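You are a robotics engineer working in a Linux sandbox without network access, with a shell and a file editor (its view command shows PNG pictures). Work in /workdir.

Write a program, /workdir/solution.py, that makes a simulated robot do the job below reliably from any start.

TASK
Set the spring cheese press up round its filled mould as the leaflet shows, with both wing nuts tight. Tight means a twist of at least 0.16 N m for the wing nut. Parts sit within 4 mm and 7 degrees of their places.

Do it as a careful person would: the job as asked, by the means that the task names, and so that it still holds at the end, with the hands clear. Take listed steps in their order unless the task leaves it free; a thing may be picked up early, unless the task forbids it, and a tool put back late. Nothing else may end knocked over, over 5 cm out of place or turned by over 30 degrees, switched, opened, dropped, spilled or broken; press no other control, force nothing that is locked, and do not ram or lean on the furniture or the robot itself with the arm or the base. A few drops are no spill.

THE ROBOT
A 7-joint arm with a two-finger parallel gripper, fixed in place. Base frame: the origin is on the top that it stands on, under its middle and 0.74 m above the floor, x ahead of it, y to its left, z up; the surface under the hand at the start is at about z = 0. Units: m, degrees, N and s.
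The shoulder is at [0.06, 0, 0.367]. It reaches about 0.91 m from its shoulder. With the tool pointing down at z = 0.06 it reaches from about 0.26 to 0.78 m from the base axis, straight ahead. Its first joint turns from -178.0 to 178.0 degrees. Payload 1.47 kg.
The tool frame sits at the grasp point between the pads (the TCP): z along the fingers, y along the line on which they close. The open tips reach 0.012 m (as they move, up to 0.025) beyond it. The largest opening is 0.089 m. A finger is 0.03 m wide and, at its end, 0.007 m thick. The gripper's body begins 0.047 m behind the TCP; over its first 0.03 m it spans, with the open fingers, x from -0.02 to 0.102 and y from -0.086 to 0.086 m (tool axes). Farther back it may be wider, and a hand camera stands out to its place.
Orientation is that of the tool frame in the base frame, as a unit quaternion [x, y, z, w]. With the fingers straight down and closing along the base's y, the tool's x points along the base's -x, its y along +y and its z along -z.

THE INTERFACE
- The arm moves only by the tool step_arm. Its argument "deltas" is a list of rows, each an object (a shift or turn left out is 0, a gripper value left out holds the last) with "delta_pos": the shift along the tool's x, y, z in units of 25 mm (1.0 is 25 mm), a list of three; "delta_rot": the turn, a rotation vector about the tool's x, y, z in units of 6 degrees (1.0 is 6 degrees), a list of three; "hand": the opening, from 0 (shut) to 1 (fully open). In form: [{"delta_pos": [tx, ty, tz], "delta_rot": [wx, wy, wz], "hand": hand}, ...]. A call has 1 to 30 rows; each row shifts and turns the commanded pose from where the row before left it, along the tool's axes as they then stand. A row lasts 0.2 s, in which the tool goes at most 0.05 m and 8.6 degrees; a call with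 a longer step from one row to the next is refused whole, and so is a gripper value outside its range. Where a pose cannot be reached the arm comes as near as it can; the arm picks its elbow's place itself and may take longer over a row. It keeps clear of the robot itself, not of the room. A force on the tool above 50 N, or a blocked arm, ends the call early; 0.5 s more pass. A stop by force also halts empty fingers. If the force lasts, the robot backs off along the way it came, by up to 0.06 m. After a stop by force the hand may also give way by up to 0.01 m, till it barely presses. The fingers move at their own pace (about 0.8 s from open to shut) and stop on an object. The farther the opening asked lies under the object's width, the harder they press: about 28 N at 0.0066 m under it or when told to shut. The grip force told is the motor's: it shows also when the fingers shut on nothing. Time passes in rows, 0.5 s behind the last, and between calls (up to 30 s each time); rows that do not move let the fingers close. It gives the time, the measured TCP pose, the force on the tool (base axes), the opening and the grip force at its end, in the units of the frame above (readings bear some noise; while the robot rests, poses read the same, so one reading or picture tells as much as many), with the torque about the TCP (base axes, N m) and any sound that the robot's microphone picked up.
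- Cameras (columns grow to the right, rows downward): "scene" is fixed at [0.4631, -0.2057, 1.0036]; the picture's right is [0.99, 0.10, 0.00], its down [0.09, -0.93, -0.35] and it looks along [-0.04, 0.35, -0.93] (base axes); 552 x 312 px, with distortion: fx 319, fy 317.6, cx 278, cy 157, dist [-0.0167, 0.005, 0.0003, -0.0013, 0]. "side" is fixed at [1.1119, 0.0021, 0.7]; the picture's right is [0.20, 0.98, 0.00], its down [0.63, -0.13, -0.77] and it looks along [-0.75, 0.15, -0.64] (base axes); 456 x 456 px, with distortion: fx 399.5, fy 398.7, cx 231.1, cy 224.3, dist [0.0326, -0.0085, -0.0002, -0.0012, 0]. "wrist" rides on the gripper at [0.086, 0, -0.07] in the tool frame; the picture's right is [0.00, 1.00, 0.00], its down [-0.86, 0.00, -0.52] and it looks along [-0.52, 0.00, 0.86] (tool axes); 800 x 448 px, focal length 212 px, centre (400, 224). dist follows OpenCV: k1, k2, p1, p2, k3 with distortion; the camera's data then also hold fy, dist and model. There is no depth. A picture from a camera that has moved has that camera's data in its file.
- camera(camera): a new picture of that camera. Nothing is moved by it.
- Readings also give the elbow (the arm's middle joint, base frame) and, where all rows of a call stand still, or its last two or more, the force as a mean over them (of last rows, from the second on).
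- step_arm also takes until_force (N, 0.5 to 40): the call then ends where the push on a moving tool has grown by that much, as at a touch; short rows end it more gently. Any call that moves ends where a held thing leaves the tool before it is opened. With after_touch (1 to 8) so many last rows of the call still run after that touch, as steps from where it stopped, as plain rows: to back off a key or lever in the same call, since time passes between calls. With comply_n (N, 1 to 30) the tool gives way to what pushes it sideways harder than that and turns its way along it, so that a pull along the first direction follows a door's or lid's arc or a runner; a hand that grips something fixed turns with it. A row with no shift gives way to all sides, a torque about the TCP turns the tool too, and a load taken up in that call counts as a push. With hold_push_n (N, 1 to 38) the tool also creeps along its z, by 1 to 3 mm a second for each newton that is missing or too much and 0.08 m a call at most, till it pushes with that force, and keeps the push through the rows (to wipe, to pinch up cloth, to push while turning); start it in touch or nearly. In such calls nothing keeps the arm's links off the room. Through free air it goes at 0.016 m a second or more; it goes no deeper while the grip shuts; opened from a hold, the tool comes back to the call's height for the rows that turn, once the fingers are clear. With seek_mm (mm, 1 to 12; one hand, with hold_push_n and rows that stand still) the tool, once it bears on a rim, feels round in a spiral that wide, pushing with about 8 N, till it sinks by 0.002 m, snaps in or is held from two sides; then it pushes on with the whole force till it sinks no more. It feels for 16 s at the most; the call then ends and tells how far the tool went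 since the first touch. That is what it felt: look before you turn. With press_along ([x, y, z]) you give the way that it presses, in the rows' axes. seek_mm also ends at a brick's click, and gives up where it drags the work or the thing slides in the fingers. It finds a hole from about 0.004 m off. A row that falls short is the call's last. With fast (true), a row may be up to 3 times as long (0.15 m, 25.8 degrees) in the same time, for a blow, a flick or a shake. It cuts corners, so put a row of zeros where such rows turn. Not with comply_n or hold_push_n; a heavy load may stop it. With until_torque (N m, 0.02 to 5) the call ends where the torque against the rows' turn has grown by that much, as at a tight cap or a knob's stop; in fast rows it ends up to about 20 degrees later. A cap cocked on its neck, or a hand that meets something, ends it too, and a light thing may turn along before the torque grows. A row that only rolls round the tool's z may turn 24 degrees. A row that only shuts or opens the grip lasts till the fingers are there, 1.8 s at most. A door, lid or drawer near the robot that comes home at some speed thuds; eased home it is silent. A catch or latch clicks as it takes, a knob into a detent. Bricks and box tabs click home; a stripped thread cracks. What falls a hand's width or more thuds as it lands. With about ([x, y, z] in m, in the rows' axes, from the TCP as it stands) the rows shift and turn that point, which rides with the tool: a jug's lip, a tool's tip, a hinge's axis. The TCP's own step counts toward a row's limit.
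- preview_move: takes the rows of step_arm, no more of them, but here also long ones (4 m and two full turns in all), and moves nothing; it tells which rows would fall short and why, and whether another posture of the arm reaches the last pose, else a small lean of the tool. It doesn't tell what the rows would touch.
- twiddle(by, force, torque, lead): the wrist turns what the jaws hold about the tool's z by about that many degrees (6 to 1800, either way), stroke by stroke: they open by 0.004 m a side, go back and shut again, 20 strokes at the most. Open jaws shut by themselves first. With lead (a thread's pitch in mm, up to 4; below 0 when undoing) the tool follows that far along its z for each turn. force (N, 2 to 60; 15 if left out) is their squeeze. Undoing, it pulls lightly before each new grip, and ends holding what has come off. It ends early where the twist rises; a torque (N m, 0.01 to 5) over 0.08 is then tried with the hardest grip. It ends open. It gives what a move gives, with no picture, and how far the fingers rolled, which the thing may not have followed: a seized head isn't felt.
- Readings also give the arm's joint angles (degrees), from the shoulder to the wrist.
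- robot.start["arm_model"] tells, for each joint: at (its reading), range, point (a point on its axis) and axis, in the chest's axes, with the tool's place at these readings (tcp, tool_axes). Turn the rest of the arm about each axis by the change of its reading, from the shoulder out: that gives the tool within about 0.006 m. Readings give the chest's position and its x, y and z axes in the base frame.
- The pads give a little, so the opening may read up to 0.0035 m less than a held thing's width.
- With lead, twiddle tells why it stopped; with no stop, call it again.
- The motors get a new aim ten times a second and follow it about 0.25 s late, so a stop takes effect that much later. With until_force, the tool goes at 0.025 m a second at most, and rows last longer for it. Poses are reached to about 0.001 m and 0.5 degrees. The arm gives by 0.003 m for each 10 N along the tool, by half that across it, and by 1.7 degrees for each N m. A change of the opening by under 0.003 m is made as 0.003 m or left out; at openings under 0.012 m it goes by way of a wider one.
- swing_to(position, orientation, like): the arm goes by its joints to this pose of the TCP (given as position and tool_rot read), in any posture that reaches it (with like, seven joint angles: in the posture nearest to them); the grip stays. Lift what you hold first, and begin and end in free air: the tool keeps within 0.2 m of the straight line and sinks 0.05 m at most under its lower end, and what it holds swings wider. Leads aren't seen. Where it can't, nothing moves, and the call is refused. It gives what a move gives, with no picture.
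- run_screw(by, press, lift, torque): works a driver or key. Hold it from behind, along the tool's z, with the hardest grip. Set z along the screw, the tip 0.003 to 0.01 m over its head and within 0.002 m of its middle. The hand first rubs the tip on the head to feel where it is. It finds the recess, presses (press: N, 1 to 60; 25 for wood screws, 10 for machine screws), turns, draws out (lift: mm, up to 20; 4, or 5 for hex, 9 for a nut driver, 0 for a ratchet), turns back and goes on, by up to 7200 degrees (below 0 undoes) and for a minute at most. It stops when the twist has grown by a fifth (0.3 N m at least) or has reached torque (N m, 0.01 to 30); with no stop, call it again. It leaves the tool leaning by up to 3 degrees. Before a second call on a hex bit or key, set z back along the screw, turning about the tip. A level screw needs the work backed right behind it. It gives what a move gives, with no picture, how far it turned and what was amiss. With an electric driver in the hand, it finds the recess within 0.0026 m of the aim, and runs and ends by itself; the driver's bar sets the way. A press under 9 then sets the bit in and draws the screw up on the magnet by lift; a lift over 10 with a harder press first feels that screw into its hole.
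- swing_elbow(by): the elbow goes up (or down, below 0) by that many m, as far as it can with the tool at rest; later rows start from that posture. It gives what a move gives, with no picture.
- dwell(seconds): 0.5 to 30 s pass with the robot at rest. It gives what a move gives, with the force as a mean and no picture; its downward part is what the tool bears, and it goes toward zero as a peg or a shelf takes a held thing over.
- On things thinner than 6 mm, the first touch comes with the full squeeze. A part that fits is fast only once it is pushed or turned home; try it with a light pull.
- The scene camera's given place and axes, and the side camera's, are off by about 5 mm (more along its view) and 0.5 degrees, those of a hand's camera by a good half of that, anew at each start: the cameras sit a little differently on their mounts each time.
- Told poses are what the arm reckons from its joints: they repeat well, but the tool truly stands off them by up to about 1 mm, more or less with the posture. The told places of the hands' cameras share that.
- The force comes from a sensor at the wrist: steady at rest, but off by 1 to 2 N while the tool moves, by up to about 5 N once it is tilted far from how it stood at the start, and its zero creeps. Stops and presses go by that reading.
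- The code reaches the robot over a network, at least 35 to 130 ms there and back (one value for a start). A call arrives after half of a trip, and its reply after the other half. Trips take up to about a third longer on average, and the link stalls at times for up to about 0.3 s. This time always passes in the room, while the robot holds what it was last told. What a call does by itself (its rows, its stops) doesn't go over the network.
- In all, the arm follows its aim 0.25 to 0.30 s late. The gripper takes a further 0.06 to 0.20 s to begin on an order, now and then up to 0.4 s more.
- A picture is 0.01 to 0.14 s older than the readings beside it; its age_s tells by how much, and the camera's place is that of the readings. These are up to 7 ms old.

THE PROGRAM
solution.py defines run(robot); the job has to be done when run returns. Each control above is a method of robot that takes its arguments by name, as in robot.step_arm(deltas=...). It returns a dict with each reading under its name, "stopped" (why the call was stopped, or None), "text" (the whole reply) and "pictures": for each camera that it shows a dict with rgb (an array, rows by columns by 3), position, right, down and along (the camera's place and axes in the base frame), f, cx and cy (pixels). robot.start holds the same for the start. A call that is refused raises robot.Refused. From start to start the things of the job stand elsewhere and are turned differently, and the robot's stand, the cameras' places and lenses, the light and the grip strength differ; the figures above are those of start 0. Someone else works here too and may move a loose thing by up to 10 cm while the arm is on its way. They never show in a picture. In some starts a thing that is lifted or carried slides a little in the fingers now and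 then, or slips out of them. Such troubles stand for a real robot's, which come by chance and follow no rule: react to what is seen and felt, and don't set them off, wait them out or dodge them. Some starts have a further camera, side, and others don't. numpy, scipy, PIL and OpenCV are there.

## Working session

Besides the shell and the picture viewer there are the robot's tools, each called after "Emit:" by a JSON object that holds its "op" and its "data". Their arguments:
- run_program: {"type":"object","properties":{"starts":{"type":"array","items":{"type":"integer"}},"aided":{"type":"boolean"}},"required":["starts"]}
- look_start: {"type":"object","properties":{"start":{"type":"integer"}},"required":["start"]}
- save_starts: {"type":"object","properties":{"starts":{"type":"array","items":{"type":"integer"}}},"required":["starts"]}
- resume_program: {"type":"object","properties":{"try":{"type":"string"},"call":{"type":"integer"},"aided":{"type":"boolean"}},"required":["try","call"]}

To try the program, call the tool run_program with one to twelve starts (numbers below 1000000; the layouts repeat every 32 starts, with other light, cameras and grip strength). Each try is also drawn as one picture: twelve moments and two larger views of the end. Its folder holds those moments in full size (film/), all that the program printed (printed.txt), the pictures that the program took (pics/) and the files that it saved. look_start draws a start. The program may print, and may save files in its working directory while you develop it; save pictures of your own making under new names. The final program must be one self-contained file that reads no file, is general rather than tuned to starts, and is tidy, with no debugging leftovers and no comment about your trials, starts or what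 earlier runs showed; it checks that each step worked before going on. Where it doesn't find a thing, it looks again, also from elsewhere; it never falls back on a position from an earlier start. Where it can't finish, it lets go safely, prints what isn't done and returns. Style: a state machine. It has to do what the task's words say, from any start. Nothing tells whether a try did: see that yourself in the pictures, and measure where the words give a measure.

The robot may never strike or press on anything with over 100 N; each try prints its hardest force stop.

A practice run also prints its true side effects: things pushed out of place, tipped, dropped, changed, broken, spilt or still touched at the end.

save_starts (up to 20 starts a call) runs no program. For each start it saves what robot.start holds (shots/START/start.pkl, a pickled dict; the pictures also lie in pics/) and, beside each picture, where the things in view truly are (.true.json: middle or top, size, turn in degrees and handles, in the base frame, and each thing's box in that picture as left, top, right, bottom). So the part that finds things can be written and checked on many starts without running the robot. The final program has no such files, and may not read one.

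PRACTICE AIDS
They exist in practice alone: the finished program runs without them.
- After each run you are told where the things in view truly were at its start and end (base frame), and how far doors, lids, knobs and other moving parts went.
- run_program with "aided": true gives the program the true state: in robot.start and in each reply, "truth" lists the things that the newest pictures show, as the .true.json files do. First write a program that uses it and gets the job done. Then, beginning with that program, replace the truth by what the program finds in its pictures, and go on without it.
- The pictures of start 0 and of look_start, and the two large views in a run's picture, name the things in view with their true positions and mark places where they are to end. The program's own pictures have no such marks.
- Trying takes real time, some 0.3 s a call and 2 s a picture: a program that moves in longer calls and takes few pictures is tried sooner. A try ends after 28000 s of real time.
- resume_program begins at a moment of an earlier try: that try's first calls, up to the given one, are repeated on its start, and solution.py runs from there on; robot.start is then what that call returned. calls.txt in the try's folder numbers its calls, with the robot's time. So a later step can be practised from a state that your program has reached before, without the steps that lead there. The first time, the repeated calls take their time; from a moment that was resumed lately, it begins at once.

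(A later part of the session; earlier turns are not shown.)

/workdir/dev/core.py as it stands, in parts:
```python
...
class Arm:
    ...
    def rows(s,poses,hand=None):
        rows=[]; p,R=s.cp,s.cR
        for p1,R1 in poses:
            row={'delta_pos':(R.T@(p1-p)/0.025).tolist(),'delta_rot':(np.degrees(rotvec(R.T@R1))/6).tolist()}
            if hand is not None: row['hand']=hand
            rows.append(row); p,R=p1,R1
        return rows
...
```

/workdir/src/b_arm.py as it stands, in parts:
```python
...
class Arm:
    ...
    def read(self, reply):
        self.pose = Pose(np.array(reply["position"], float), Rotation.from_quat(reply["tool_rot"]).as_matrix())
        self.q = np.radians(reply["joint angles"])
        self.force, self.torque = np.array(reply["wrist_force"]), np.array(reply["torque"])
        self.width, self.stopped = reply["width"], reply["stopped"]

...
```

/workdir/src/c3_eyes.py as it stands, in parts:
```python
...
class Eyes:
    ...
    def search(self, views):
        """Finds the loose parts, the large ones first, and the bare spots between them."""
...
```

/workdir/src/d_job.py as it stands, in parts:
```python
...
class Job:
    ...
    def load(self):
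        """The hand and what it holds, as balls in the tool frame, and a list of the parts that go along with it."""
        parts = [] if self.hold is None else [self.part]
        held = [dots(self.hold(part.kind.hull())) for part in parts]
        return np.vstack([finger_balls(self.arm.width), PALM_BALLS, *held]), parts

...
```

View /workdir/runs/063_start3007/film.png

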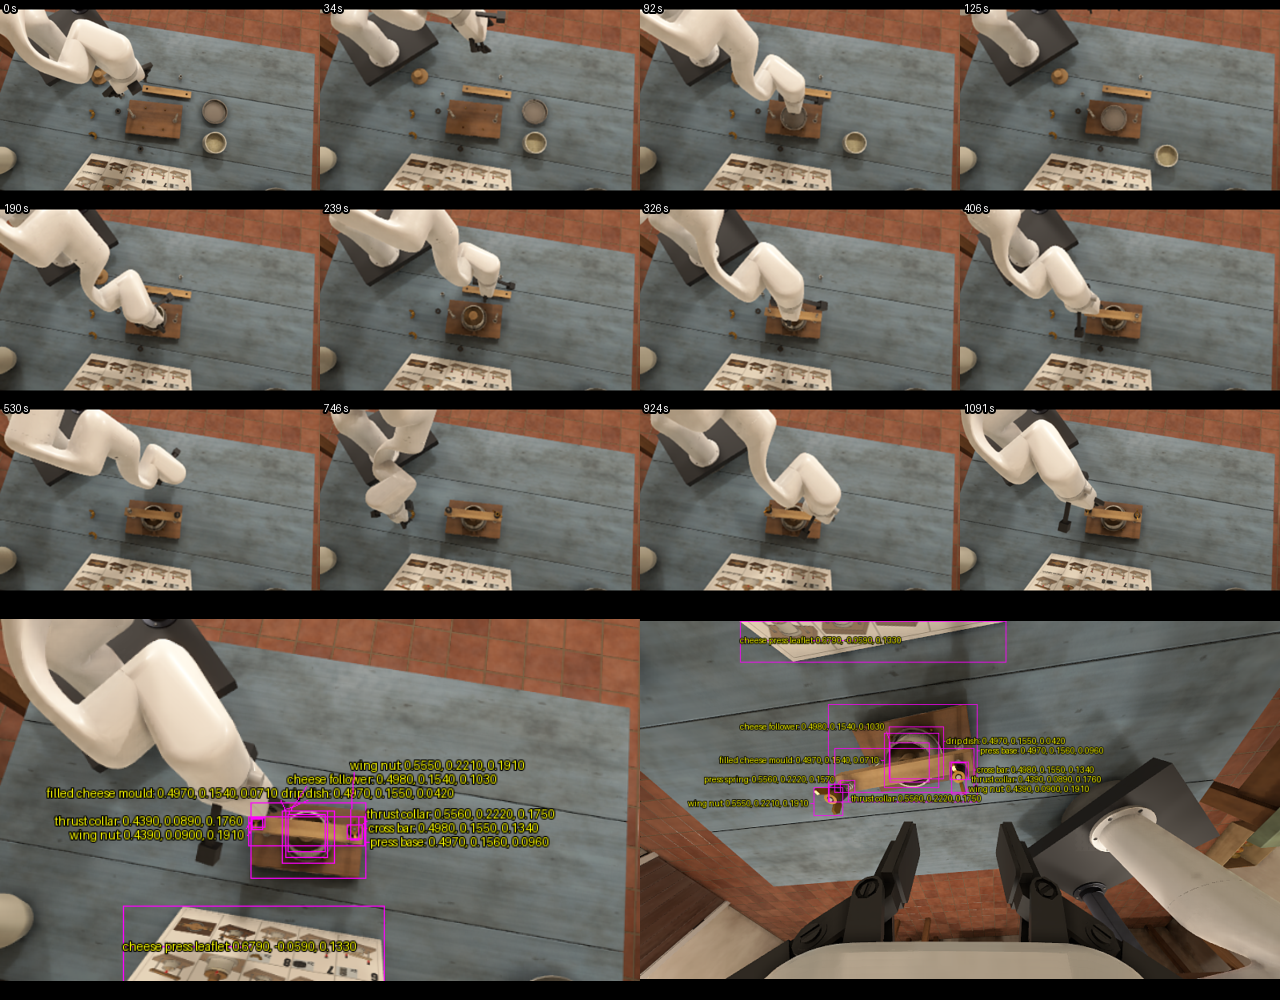

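Emit:
{"op": "run_program", "data": {"starts": [3012,3013,3014,3015,3016,3017,3018,3019,3020,3021], "aided": false}}

```text
start 3012: the program ran to its end; ended at 819 s after 472 calls; force stops 0; side effects: none; picture: runs/064_start3012/film.png
truly, at the start (base frame, m): press base middle [0.419, 0.202, 0.096], turned 7.0 degrees; drip dish middle [0.2, 0.026, 0.01], turned 17.0 degrees; filled cheese mould middle [0.152, 0.274, 0.036], turned 138.0 degrees; cheese follower middle [0.693, 0.107, 0.022], turned 94.0 degrees; cross bar middle [0.393, 0.063, 0.009], turned -6.0 degrees; press spring middle [0.621, 0.286, 0.014], turned 140.0 degrees; thrust collar middle [0.394, 0.322, 0.005], turned -46.0 degrees; press spring middle [0.648, -0.049, 0.014], turned 125.0 degrees; thrust collar middle [0.609, 0.184, 0.005], turned 89.0 degrees; wing nut middle [0.405, 0.003, 0.008], turned -25.0 degrees; wing nut middle [0.589, 0.107, 0.008], turned -132.0 degrees; cheese press leaflet middle [0.414, 0.458, 0.133], turned -1.0 degrees
truly, at the end (base frame, m): press base middle [0.418, 0.202, 0.096], turned 7.0 degrees; drip dish middle [0.418, 0.204, 0.042], turned 127.0 degrees; filled cheese mould middle [0.419, 0.202, 0.071], turned 40.0 degrees; cheese follower middle [0.419, 0.203, 0.103], turned 146.0 degrees; cross bar middle [0.418, 0.203, 0.134], turned 7.0 degrees; press spring middle [0.331, 0.191, 0.157], turned -151.0 degrees; thrust collar middle [0.506, 0.212, 0.175], turned 66.0 degrees; press spring middle [0.506, 0.212, 0.157], turned -139.0 degrees; thrust collar middle [0.331, 0.191, 0.175], turned -174.0 degrees; wing nut middle [0.506, 0.213, 0.191], turned -74.0 degrees; wing nut middle [0.331, 0.191, 0.191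], turned 105.0 degrees; cheese press leaflet middle [0.414, 0.458, 0.133], turned -1.0 degrees
approach: the mould is not where it was
The press is set up, and both wing nuts are tight.

start 3013: the program ran to its end; ended at 822 s after 456 calls; force stops 0; side effects: none; picture: runs/064_start3013/film.png
truly, at the start (base frame, m): press base middle [0.469, -0.055, 0.096], turned -40.0 degrees; drip dish middle [0.318, -0.177, 0.01], turned -81.0 degrees; filled cheese mould middle [0.24, 0.18, 0.036], turned -127.0 degrees; cheese follower middle [0.624, -0.202, 0.022], turned -147.0 degrees; cross bar middle [0.432, -0.356, 0.009], turned -47.0 degrees; press spring middle [0.567, -0.345, 0.014], turned -70.0 degrees; thrust collar middle [0.597, -0.391, 0.005], turned -12.0 degrees; press spring middle [0.63, -0.321, 0.014], turned 46.0 degrees; thrust collar middle [0.701, -0.331, 0.005], turned -68.0 degrees; wing nut middle [0.778, -0.219, 0.008], turned -39.0 degrees; wing nut middle [0.535, -0.244, 0.008], turned -9.0 degrees; cheese press leaflet middle [0.675, 0.108, 0.133], turned -40.0 degrees
truly, at the end (base frame, m): press base middle [0.469, -0.056, 0.096], turned -39.0 degrees; drip dish middle [0.469, -0.057, 0.042], turned -151.0 degrees; filled cheese mould middle [0.469, -0.057, 0.071], turned 119.0 degrees; cheese follower middle [0.469, -0.056, 0.103], turned -142.0 degrees; cross bar middle [0.469, -0.056, 0.134], turned -40.0 degrees; press spring middle [0.536, -0.111, 0.157], turned 13.0 degrees; thrust collar middle [0.4, 0.0, 0.175], turned 82.0 degrees; press spring middle [0.401, 0.0, 0.157], turned 118.0 degrees; thrust collar middle [0.537, -0.112, 0.175], turned 13.0 degrees; wing nut middle [0.536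, -0.112, 0.191], turned 61.0 degrees; wing nut middle [0.401, 0.0, 0.191], turned -118.0 degrees; cheese press leaflet middle [0.675, 0.108, 0.133], turned -40.0 degrees
The press is set up, and both wing nuts are tight.

start 3014: the program ran to its end; ended at 621 s after 231 calls; force stops 0; side effects: none; picture: runs/064_start3014/film.png
truly, at the start (base frame, m): press base middle [0.481, -0.226, 0.096], turned -45.0 degrees; drip dish middle [0.264, -0.081, 0.01], turned -66.0 degrees; filled cheese mould middle [0.388, 0.004, 0.036], turned 76.0 degrees; cheese follower middle [0.826, -0.324, 0.022], turned -71.0 degrees; cross bar middle [0.282, -0.348, 0.009], turned -146.0 degrees; press spring middle [0.725, -0.281, 0.014], turned -100.0 degrees; thrust collar middle [0.526, -0.389, 0.005], turned 36.0 degrees; press spring middle [0.631, -0.466, 0.014], turned 62.0 degrees; thrust collar middle [0.645, -0.409, 0.005], turned 83.0 degrees; wing nut middle [0.431, -0.369, 0.008], turned -153.0 degrees; wing nut middle [0.407, -0.322, 0.008], turned -151.0 degrees; cheese press leaflet middle [0.686, -0.037, 0.133], turned -42.0 degrees
truly, at the end (base frame, m): press base middle [0.481, -0.226, 0.096], turned -45.0 degrees; drip dish middle [0.481, -0.227, 0.042], turned -4.0 degrees; filled cheese mould middle [0.197, 0.068, 0.042], turned -41.0 degrees; cheese follower middle [0.826, -0.324, 0.022], turned -71.0 degrees; cross bar middle [0.282, -0.348, 0.009], turned -146.0 degrees; press spring middle [0.725, -0.281, 0.014], turned -100.0 degrees; thrust collar middle [0.526, -0.389, 0.005], turned 36.0 degrees; press spring middle [0.631, -0.466, 0.014], turned 62.0 degrees; thrust collar middle [0.645, -0.409, 0.005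], turned 83.0 degrees; wing nut middle [0.431, -0.369, 0.008], turned -153.0 degrees; wing nut middle [0.407, -0.322, 0.008], turned -151.0 degrees
carry: the held thing left the tool; the commanded pose is now the measured one
plan: there is no room to take the mould
choose: the mould is not in sight
plan: there is no room to take the mould
plan: there is no room to take the mould
choose: the mould is not in sight
plan: there is no room to take the mould
plan: there is no room to take the mould
approach: the mould is not where it was
plan: there is no room to take the mould
plan: the mould cannot be taken the right way
choose: the mould is not in sight
Not done: mould not fitted, follower not fitted, cross bar not fitted, spring not fitted, spring not fitted, collar not fitted, collar not fitted, wing nut not fitted, wing nut not fitted, wing nut not tight, wing nut not tight

start 3015: the program ran to its end; ended at 759 s after 443 calls; force stops 0; side effects: none; picture: runs/064_start3015/film.png
truly, at the start (base frame, m): press base middle [0.441, 0.171, 0.096], turned 16.0 degrees; drip dish middle [0.255, -0.033, 0.01], turned 20.0 degrees; filled cheese mould middle [0.22, 0.211, 0.036], turned -100.0 degrees; cheese follower middle [0.687, 0.0, 0.022], turned -2.0 degrees; cross bar middle [0.419, -0.107, 0.009], turned 104.0 degrees; press spring middle [0.657, 0.334, 0.014], turned 76.0 degrees; thrust collar middle [0.638, 0.189, 0.005], turned -41.0 degrees; press spring middle [0.57, -0.055, 0.014], turned 35.0 degrees; thrust collar middle [0.61, 0.119, 0.005], turned -6.0 degrees; wing nut middle [0.696, 0.204, 0.008], turned -135.0 degrees; wing nut middle [0.696, 0.126, 0.008], turned 128.0 degrees; cheese press leaflet middle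 [0.415, 0.401, 0.133], turned 0.0 degrees
truly, at the end (base frame, m): press base middle [0.44, 0.17, 0.096], turned 16.0 degrees; drip dish middle [0.44, 0.17, 0.042], turned 52.0 degrees; filled cheese mould middle [0.441, 0.171, 0.071], turned -174.0 degrees; cheese follower middle [0.441, 0.172, 0.103], turned 44.0 degrees; cross bar middle [0.441, 0.17, 0.134], turned -164.0 degrees; press spring middle [0.526, 0.195, 0.157], turned -142.0 degrees; thrust collar middle [0.356, 0.146, 0.175], turned 65.0 degrees; press spring middle [0.356, 0.147, 0.157], turned 138.0 degrees; thrust collar middle [0.525, 0.194, 0.176], turned 100.0 degrees; wing nut middle [0.356, 0.146, 0.191], turned 112.0 degrees; wing nut middle [0.525, 0.195, 0.191], turned -64.0 degrees; cheese press leaflet middle [0.415, 0.401, 0.133], turned 0.0 degrees
The press is set up, and both wing nuts are tight.

start 3016: the program ran to its end; ended at 812 s after 456 calls; force stops 0; side effects: none; picture: runs/064_start3016/film.png
truly, at the start (base frame, m): press base middle [0.397, 0.249, 0.096], turned -8.0 degrees; drip dish middle [0.191, 0.115, 0.01], turned 13.0 degrees; filled cheese mould middle [0.192, 0.309, 0.036], turned 136.0 degrees; cheese follower middle [0.718, 0.278, 0.022], turned 123.0 degrees; cross bar middle [0.444, 0.035, 0.009], turned -132.0 degrees; press spring middle [0.357, 0.364, 0.014], turned 178.0 degrees; thrust collar middle [0.305, 0.089, 0.005], turned -47.0 degrees; press spring middle [0.578, 0.116, 0.014], turned -2.0 degrees; thrust collar middle [0.588, 0.27, 0.005], turned 124.0 degrees; wing nut middle [0.617, 0.217, 0.008], turned -154.0 degrees; wing nut middle [0.665, 0.117, 0.008], turned -155.0 degrees; cheese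 press leaflet middle [0.394, 0.514, 0.133], turned 3.0 degrees
truly, at the end (base frame, m): press base middle [0.397, 0.248, 0.096], turned -8.0 degrees; drip dish middle [0.397, 0.25, 0.042], turned -43.0 degrees; filled cheese mould middle [0.397, 0.249, 0.071], turned 38.0 degrees; cheese follower middle [0.397, 0.25, 0.103], turned 11.0 degrees; cross bar middle [0.397, 0.249, 0.134], turned 172.0 degrees; press spring middle [0.484, 0.237, 0.157], turned -164.0 degrees; thrust collar middle [0.309, 0.261, 0.175], turned 15.0 degrees; press spring middle [0.31, 0.261, 0.157], turned 80.0 degrees; thrust collar middle [0.484, 0.236, 0.175], turned -121.0 degrees; wing nut middle [0.484, 0.236, 0.191], turned -90.0 degrees; wing nut middle [0.309, 0.26, 0.191], turned -83.0 degrees; cheese press leaflet middle [0.394, 0.514, 0.133], turned 3.0 degrees
pick: the jaws missed the follower
The press is set up, and both wing nuts are tight.

start 3017: the program ran to its end; ended at 817 s after 452 calls; force stops 0; side effects: none; picture: runs/064_start3017/film.png
truly, at the start (base frame, m): press base middle [0.338, -0.095, 0.096], turned -39.0 degrees; drip dish middle [0.094, -0.185, 0.01], turned -47.0 degrees; filled cheese mould middle [0.209, 0.064, 0.036], turned -156.0 degrees; cheese follower middle [0.648, -0.26, 0.022], turned 130.0 degrees; cross bar middle [0.125, -0.306, 0.009], turned -134.0 degrees; press spring middle [0.484, -0.247, 0.014], turned -160.0 degrees; thrust collar middle [0.218, -0.352, 0.005], turned -166.0 degrees; press spring middle [0.503, -0.177, 0.014], turned -17.0 degrees; thrust collar middle [0.401, -0.251, 0.005], turned 79.0 degrees; wing nut middle [0.421, -0.379, 0.008], turned 30.0 degrees; wing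 nut middle [0.438, -0.29, 0.008], turned -33.0 degrees; cheese press leaflet middle [0.514, 0.075, 0.133], turned -45.0 degrees
truly, at the end (base frame, m): press base middle [0.339, -0.094, 0.096], turned -38.0 degrees; drip dish middle [0.339, -0.094, 0.042], turned -16.0 degrees; filled cheese mould middle [0.338, -0.094, 0.071], turned -134.0 degrees; cheese follower middle [0.339, -0.094, 0.103], turned 151.0 degrees; cross bar middle [0.339, -0.094, 0.134], turned -38.0 degrees; press spring middle [0.271, -0.039, 0.157], turned -106.0 degrees; thrust collar middle [0.27, -0.039, 0.175], turned -67.0 degrees; press spring middle [0.408, -0.148, 0.157], turned 3.0 degrees; thrust collar middle [0.408, -0.148, 0.175], turned 173.0 degrees; wing nut middle [0.27, -0.039, 0.191], turned -119.0 degrees; wing nut middle [0.408, -0.148, 0.191], turned -120.0 degrees; cheese press leaflet middle [0.514, 0.075, 0.133], turned -45.0 degrees
The press is set up, and both wing nuts are tight.

start 3018: the program ran to its end; ended at 899 s after 471 calls; force stops 0; side effects: none; picture: runs/064_start3018/film.png
truly, at the start (base frame, m): press base middle [0.387, 0.227, 0.096], turned -2.0 degrees; drip dish middle [0.2, 0.046, 0.01], turned 8.0 degrees; filled cheese mould middle [0.181, 0.286, 0.036], turned 104.0 degrees; cheese follower middle [0.624, 0.209, 0.022], turned 173.0 degrees; cross bar middle [0.48, 0.016, 0.009], turned 165.0 degrees; press spring middle [0.672, 0.018, 0.014], turned -60.0 degrees; thrust collar middle [0.712, 0.217, 0.005], turned 37.0 degrees; press spring middle [0.445, 0.347, 0.014], turned -13.0 degrees; thrust collar middle [0.653, 0.074, 0.005], turned -38.0 degrees; wing nut middle [0.569, 0.322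, 0.008], turned 96.0 degrees; wing nut middle [0.586, -0.068, 0.008], turned 90.0 degrees
truly, at the end (base frame, m): press base middle [0.387, 0.226, 0.096], turned -2.0 degrees; drip dish middle [0.387, 0.227, 0.042], turned -11.0 degrees; filled cheese mould middle [0.387, 0.226, 0.071], turned 72.0 degrees; cheese follower middle [0.387, 0.226, 0.103], turned -144.0 degrees; cross bar middle [0.388, 0.226, 0.134], turned 178.0 degrees; press spring middle [0.299, 0.229, 0.157], turned 22.0 degrees; thrust collar middle [0.476, 0.223, 0.175], turned -100.0 degrees; press spring middle [0.475, 0.222, 0.157], turned 66.0 degrees; thrust collar middle [0.299, 0.229, 0.176], turned 50.0 degrees; wing nut middle [0.299, 0.229, 0.191], turned -74.0 degrees; wing nut middle [0.475, 0.223, 0.191], turned -89.0 degrees; cheese press leaflet middle [0.337, 0.5, 0.133], turned 5.0 degrees
approach: the cross bar is not where it was
carry: the collar has slipped
The press is set up, and both wing nuts are tight.

start 3019: the program ran to its end; ended at 854 s after 466 calls; force stops 0; side effects: none; picture: runs/064_start3019/film.png
truly, at the start (base frame, m): press base middle [0.469, -0.176, 0.096], turned -42.0 degrees; drip dish middle [0.214, -0.113, 0.01], turned -78.0 degrees; filled cheese mould middle [0.375, 0.075, 0.036], turned -41.0 degrees; cheese follower middle [0.676, -0.34, 0.022], turned -156.0 degrees; cross bar middle [0.416, -0.471, 0.009], turned 143.0 degrees; press spring middle [0.339, -0.243, 0.014], turned -88.0 degrees; thrust collar middle [0.627, -0.429, 0.005], turned -12.0 degrees; press spring middle [0.451, -0.015, 0.014], turned 41.0 degrees; thrust collar middle [0.64, -0.174, 0.005], turned 113.0 degrees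; wing nut middle [0.389, -0.288, 0.008], turned -24.0 degrees; wing nut middle [0.74, -0.243, 0.008], turned 49.0 degrees
truly, at the end (base frame, m): press base middle [0.467, -0.176, 0.096], turned -43.0 degrees; drip dish middle [0.468, -0.175, 0.042], turned -93.0 degrees; filled cheese mould middle [0.468, -0.176, 0.071], turned -55.0 degrees; cheese follower middle [0.468, -0.175, 0.103], turned -110.0 degrees; cross bar middle [0.468, -0.176, 0.134], turned 137.0 degrees; press spring middle [0.403, -0.115, 0.157], turned 5.0 degrees; thrust collar middle [0.404, -0.115, 0.175], turned 65.0 degrees; press spring middle [0.532, -0.236, 0.157], turned 24.0 degrees; thrust collar middle [0.532, -0.236, 0.175], turned 160.0 degrees; wing nut middle [0.531, -0.236, 0.191], turned 54.0 degrees; wing nut middle [0.403, -0.116, 0.191], turned 53.0 degrees; cheese press leaflet middle [0.642, 0.063, 0.133], turned -46.0 degrees
approach: the collar is not where it was
The press is set up, and both wing nuts are tight.

start 3020: the program ran to its end; ended at 870 s after 477 calls; force stops 0; side effects: none; picture: runs/064_start3020/film.png
truly, at the start (base frame, m): press base middle [0.207, 0.487, 0.096], turned 72.0 degrees; drip dish middle [0.095, 0.72, 0.01], turned -92.0 degrees; filled cheese mould middle [0.267, 0.738, 0.036], turned 149.0 degrees; cheese follower middle [0.135, 0.278, 0.022], turned 116.0 degrees; cross bar middle [0.066, 0.531, 0.009], turned -88.0 degrees; press spring middle [-0.118, 0.301, 0.014], turned 47.0 degrees; thrust collar middle [0.285, 0.19, 0.005], turned 11.0 degrees; press spring middle [-0.013, 0.393, 0.014], turned 32.0 degrees; thrust collar middle [0.264, 0.275, 0.005], turned 152.0 degrees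; wing nut middle [-0.04, 0.451, 0.008], turned 155.0 degrees; wing nut middle [0.0, 0.598, 0.008], turned -142.0 degrees
truly, at the end (base frame, m): press base middle [0.206, 0.487, 0.096], turned 72.0 degrees; drip dish middle [0.207, 0.487, 0.042], turned -52.0 degrees; filled cheese mould middle [0.207, 0.487, 0.071], turned -124.0 degrees; cheese follower middle [0.208, 0.487, 0.103], turned 54.0 degrees; cross bar middle [0.206, 0.487, 0.134], turned -108.0 degrees; press spring middle [0.179, 0.403, 0.157], turned -85.0 degrees; thrust collar middle [0.233, 0.571, 0.175], turned 128.0 degrees; press spring middle [0.233, 0.571, 0.157], turned 73.0 degrees; thrust collar middle [0.18, 0.403, 0.176], turned -104.0 degrees; wing nut middle [0.18, 0.403, 0.191], turned 169.0 degrees; wing nut middle [0.233, 0.571, 0.191], turned 170.0 degrees; cheese press leaflet middle [0.448, 0.557, 0.133], turned -90.0 degrees
approach: the spring is not where it was
survey: there is no clear way for the arm
The press is set up, and both wing nuts are tight.

start 3021: the program ran to its end; ended at 839 s after 445 calls; force stops 0; side effects: none; picture: runs/064_start3021/film.png
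truly, at the start (base frame, m): press base middle [0.444, 0.173, 0.096], turned -96.0 degrees; drip dish middle [0.205, -0.024, 0.01], turned -10.0 degrees; filled cheese mould middle [0.215, 0.218, 0.036], turned 1.0 degrees; cheese follower middle [0.762, 0.18, 0.022], turned -133.0 degrees; cross bar middle [0.344, -0.104, 0.009], turned 89.0 degrees; press spring middle [0.688, -0.045, 0.014], turned -83.0 degrees; thrust collar middle [0.709, 0.047, 0.005], turned -88.0 degrees; press spring middle [0.654, 0.163, 0.014], turned 97.0 degrees; thrust collar middle [0.514, 0.014, 0.005], turned -94.0 degrees; wing nut middle [0.575, 0.049, 0.008], turned 24.0 degrees; wing nut middle [0.531, -0.044, 0.008], turned -59.0 degrees; cheese press leaflet middle [0.351, 0.418, 0.133], turned 1.0 degrees
truly, at the end (base frame, m): press base middle [0.443, 0.173, 0.096], turned -97.0 degrees; drip dish middle [0.441, 0.173, 0.042], turned -89.0 degrees; filled cheese mould middle [0.443, 0.174, 0.071], turned -20.0 degrees; cheese follower middle [0.443, 0.174, 0.103], turned -74.0 degrees; cross bar middle [0.444, 0.173, 0.134], turned -97.0 degrees; press spring middle [0.453, 0.26, 0.157], turned -73.0 degrees; thrust collar middle [0.433, 0.086, 0.176], turned -94.0 degrees; press spring middle [0.433, 0.086, 0.157], turned 73.0 degrees; thrust collar middle [0.454, 0.26, 0.175], turned -40.0 degrees; wing nut middle [0.453, 0.26, 0.191], turned -163.0 degrees; wing nut middle [0.432, 0.085, 0.191], turned -178.0 degrees; cheese press leaflet middle [0.351, 0.418, 0.133], turned 1.0 degrees
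approach: the follower is not where it was
The press is set up, and both wing nuts are tight.
```

View /workdir/runs/064_start3014/film.png

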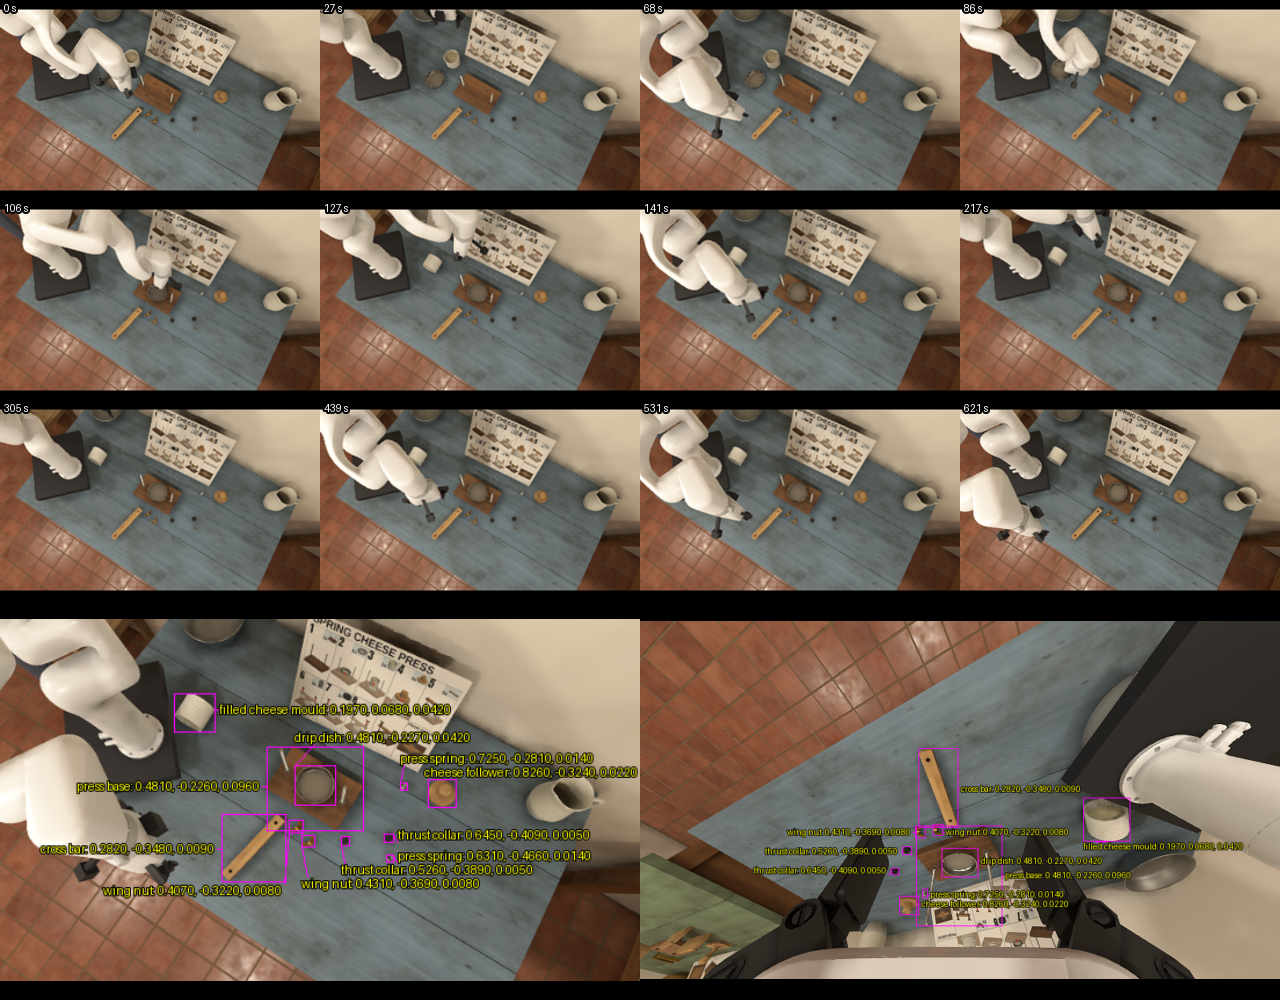

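```bash
cd /workdir; sed -n 30,75p runs/064_start3014/calls.txt | cut -c1-200; ls runs/064_start3014/pics | head -60 | tr '\n' ' '; cat runs/064_start3014/printed.txt | head -5
```

```text
30 77.7 s camera
31 79.6 s step_arm
32 80.8 s step_arm
33 81.8 s step_arm
34 84.1 s step_arm
35 85.7 s swing_to
36 87.4 s swing_to
37 89.0 s swing_to
38 91.0 s swing_to
39 92.4 s swing_to
40 92.5 s camera
41 99.9 s step_arm
42 100.0 s camera
43 101.2 s step_arm
44 102.0 s step_arm
45 104.6 s step_arm
46 105.8 s step_arm
47 107.0 s step_arm
48 109.0 s step_arm
49 109.1 s camera
50 112.6 s step_arm
51 114.2 s swing_to
52 114.2 s camera
53 117.2 s step_arm
54 117.3 s camera
55 119.7 s step_arm
56 120.9 s step_arm
57 122.1 s step_arm
58 124.2 s step_arm
59 125.5 s swing_to
60 126.6 s dwell
61 127.4 s step_arm
62 128.2 s step_arm
63 129.4 s step_arm
64 129.5 s camera
65 132.4 s swing_to
66 132.5 s camera
67 134.0 s swing_to
68 134.1 s camera
69 136.3 s swing_to
70 136.4 s camera
71 137.9 s swing_to
72 137.9 s camera
73 141.3 s swing_to
74 141.4 s camera
75 172.5 s dwell
000_scene.json 000_scene.png 000_side.json 000_side.png 000_wrist.json 000_wrist.png 003_wrist.json 003_wrist.png 005_wrist.json 005_wrist.png 008_wrist.json 008_wrist.png 011_wrist.json 011_wrist.png 014_wrist.json 014_wrist.png 017_wrist.json 017_wrist.png 019_wrist.json 019_wrist.png 021_wrist.json 021_wrist.png 024_wrist.json 024_wrist.png 026_wrist.json 026_wrist.png 034_wrist.json 034_wrist.png 036_wrist.json 036_wrist.png 049_wrist.json 049_wrist.png 052_wrist.json 052_wrist.png 060_wrist.json 060_wrist.png 064_wrist.json 064_wrist.png 066_wrist.json 066_wrist.png 078_wrist.json 078_wrist.png 080_wrist.json 080_wrist.png 083_wrist.json 083_wrist.png 085_wrist.json 085_wrist.png 087_wrist.json 087_wrist.png 090_wrist.json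 090_wrist.png 096_wrist.json 096_wrist.png 098_wrist.json 098_wrist.png 100_wrist.json 100_wrist.png 102_wrist.json 102_wrist.png carry: the held thing left the tool; the commanded pose is now the measured one
plan: there is no room to take the mould
choose: the mould is not in sight
plan: there is no room to take the mould
plan: there is no room to take the mould
```

```bash
cd /workdir; python3 - <<'EOF'
import glob, re, collections, pickle, os
cnt = collections.Counter(); n = 0; rows = []
for f in sorted(glob.glob('runs/*/log.txt')):
    L = open(f).read().split('\n')
    if len(L) < 300: continue
    n += 1; state = ''; pic = 0; last = ''
    for i, l in enumerate(L):
        if l.startswith('STATE'): state = l[6:]
        if l.startswith('  PIC'): pic = int(l.split()[1])
        if ' p [' in l: last = l
        if l.startswith('SETBACK') and ('slipped' in l or 'left the tool' in l):
            kind = state.split(' ', 1)[1]; cnt[kind] += 1
            if kind in ('mould', 'follower', 'drip dish'):
                name = {'mould': 'filled cheese mould', 'follower': 'cheese follower', 'drip dish': 'drip dish'}[kind]
                tilt = None
                for k in range(pic + 1, pic + 8):
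                    p = os.path.dirname(f) + f'/p{k:03d}.pkl'
                    if os.path.exists(p):
                        for t in pickle.load(open(p, 'rb'))['truth']:
                            if t['name'] == name: tilt = t['tilt']
                z = re.search(r'p \[([^\]]*)\]', last).group(1).split()[2]
                rows.append((kind, f.split('/')[1], state.split()[0], last.split()[1], z, tilt))
print(n, cnt)
for r in sorted(rows): print(*r)
EOF
```

```text
238 Counter({'cross bar': 21, 'wing nut': 18, 'mould': 14, 'follower': 10, 'spring': 8, 'drip dish': 7, 'collar': 4})
drip dish 030_start144 pick follow 0.0622 0
drip dish 032_start141 carry swing 0.2786 180
drip dish 037_start245 carry follow 0.1397 0
drip dish 037_start247 carry follow 0.1384 0
drip dish 038_start291 carry follow 0.1622 0
drip dish 039_start302 carry follow 0.2009 19
drip dish 060_start389 carry follow 0.1409 0
follower 016_start12 align follow 0.1868 0
follower 018_start12 carry follow 0.1917 0
follower 025_start133 carry follow 0.1398 0
follower 033_start227 carry follow 0.1415 0
follower 038_start291 pick follow 0.0752 0
follower 041_start328 carry follow 0.14 0
follower 042_start339 carry follow 0.3003 0
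follower 052_start2051 carry follow 0.2891 0
follower 057_start359 carry follow 0.0812 0
follower 057_start359 pick follow 0.0728 0
mould 018_start5 carry follow 0.1404 0
mould 025_start132 carry follow 0.2005 0
mould 025_start133 carry swing 0.2002 0
mould 030_start141 carry follow 0.14 0
mould 032_start155 carry swing 0.3366 0
mould 033_start219 carry swing 0.2664 0
mould 034_start234 carry follow 0.1399 0
mould 034_start237 carry follow 0.1397 0
mould 034_start242 carry follow 0.1998 0
mould 041_start331 carry swing 0.2239 0
mould 042_start334 carry follow 0.1399 0
mould 057_start365 carry swing 0.1981 0
mould 058_start371 carry follow 0.1728 0
mould 060_start391 carry follow 0.2129 0
```

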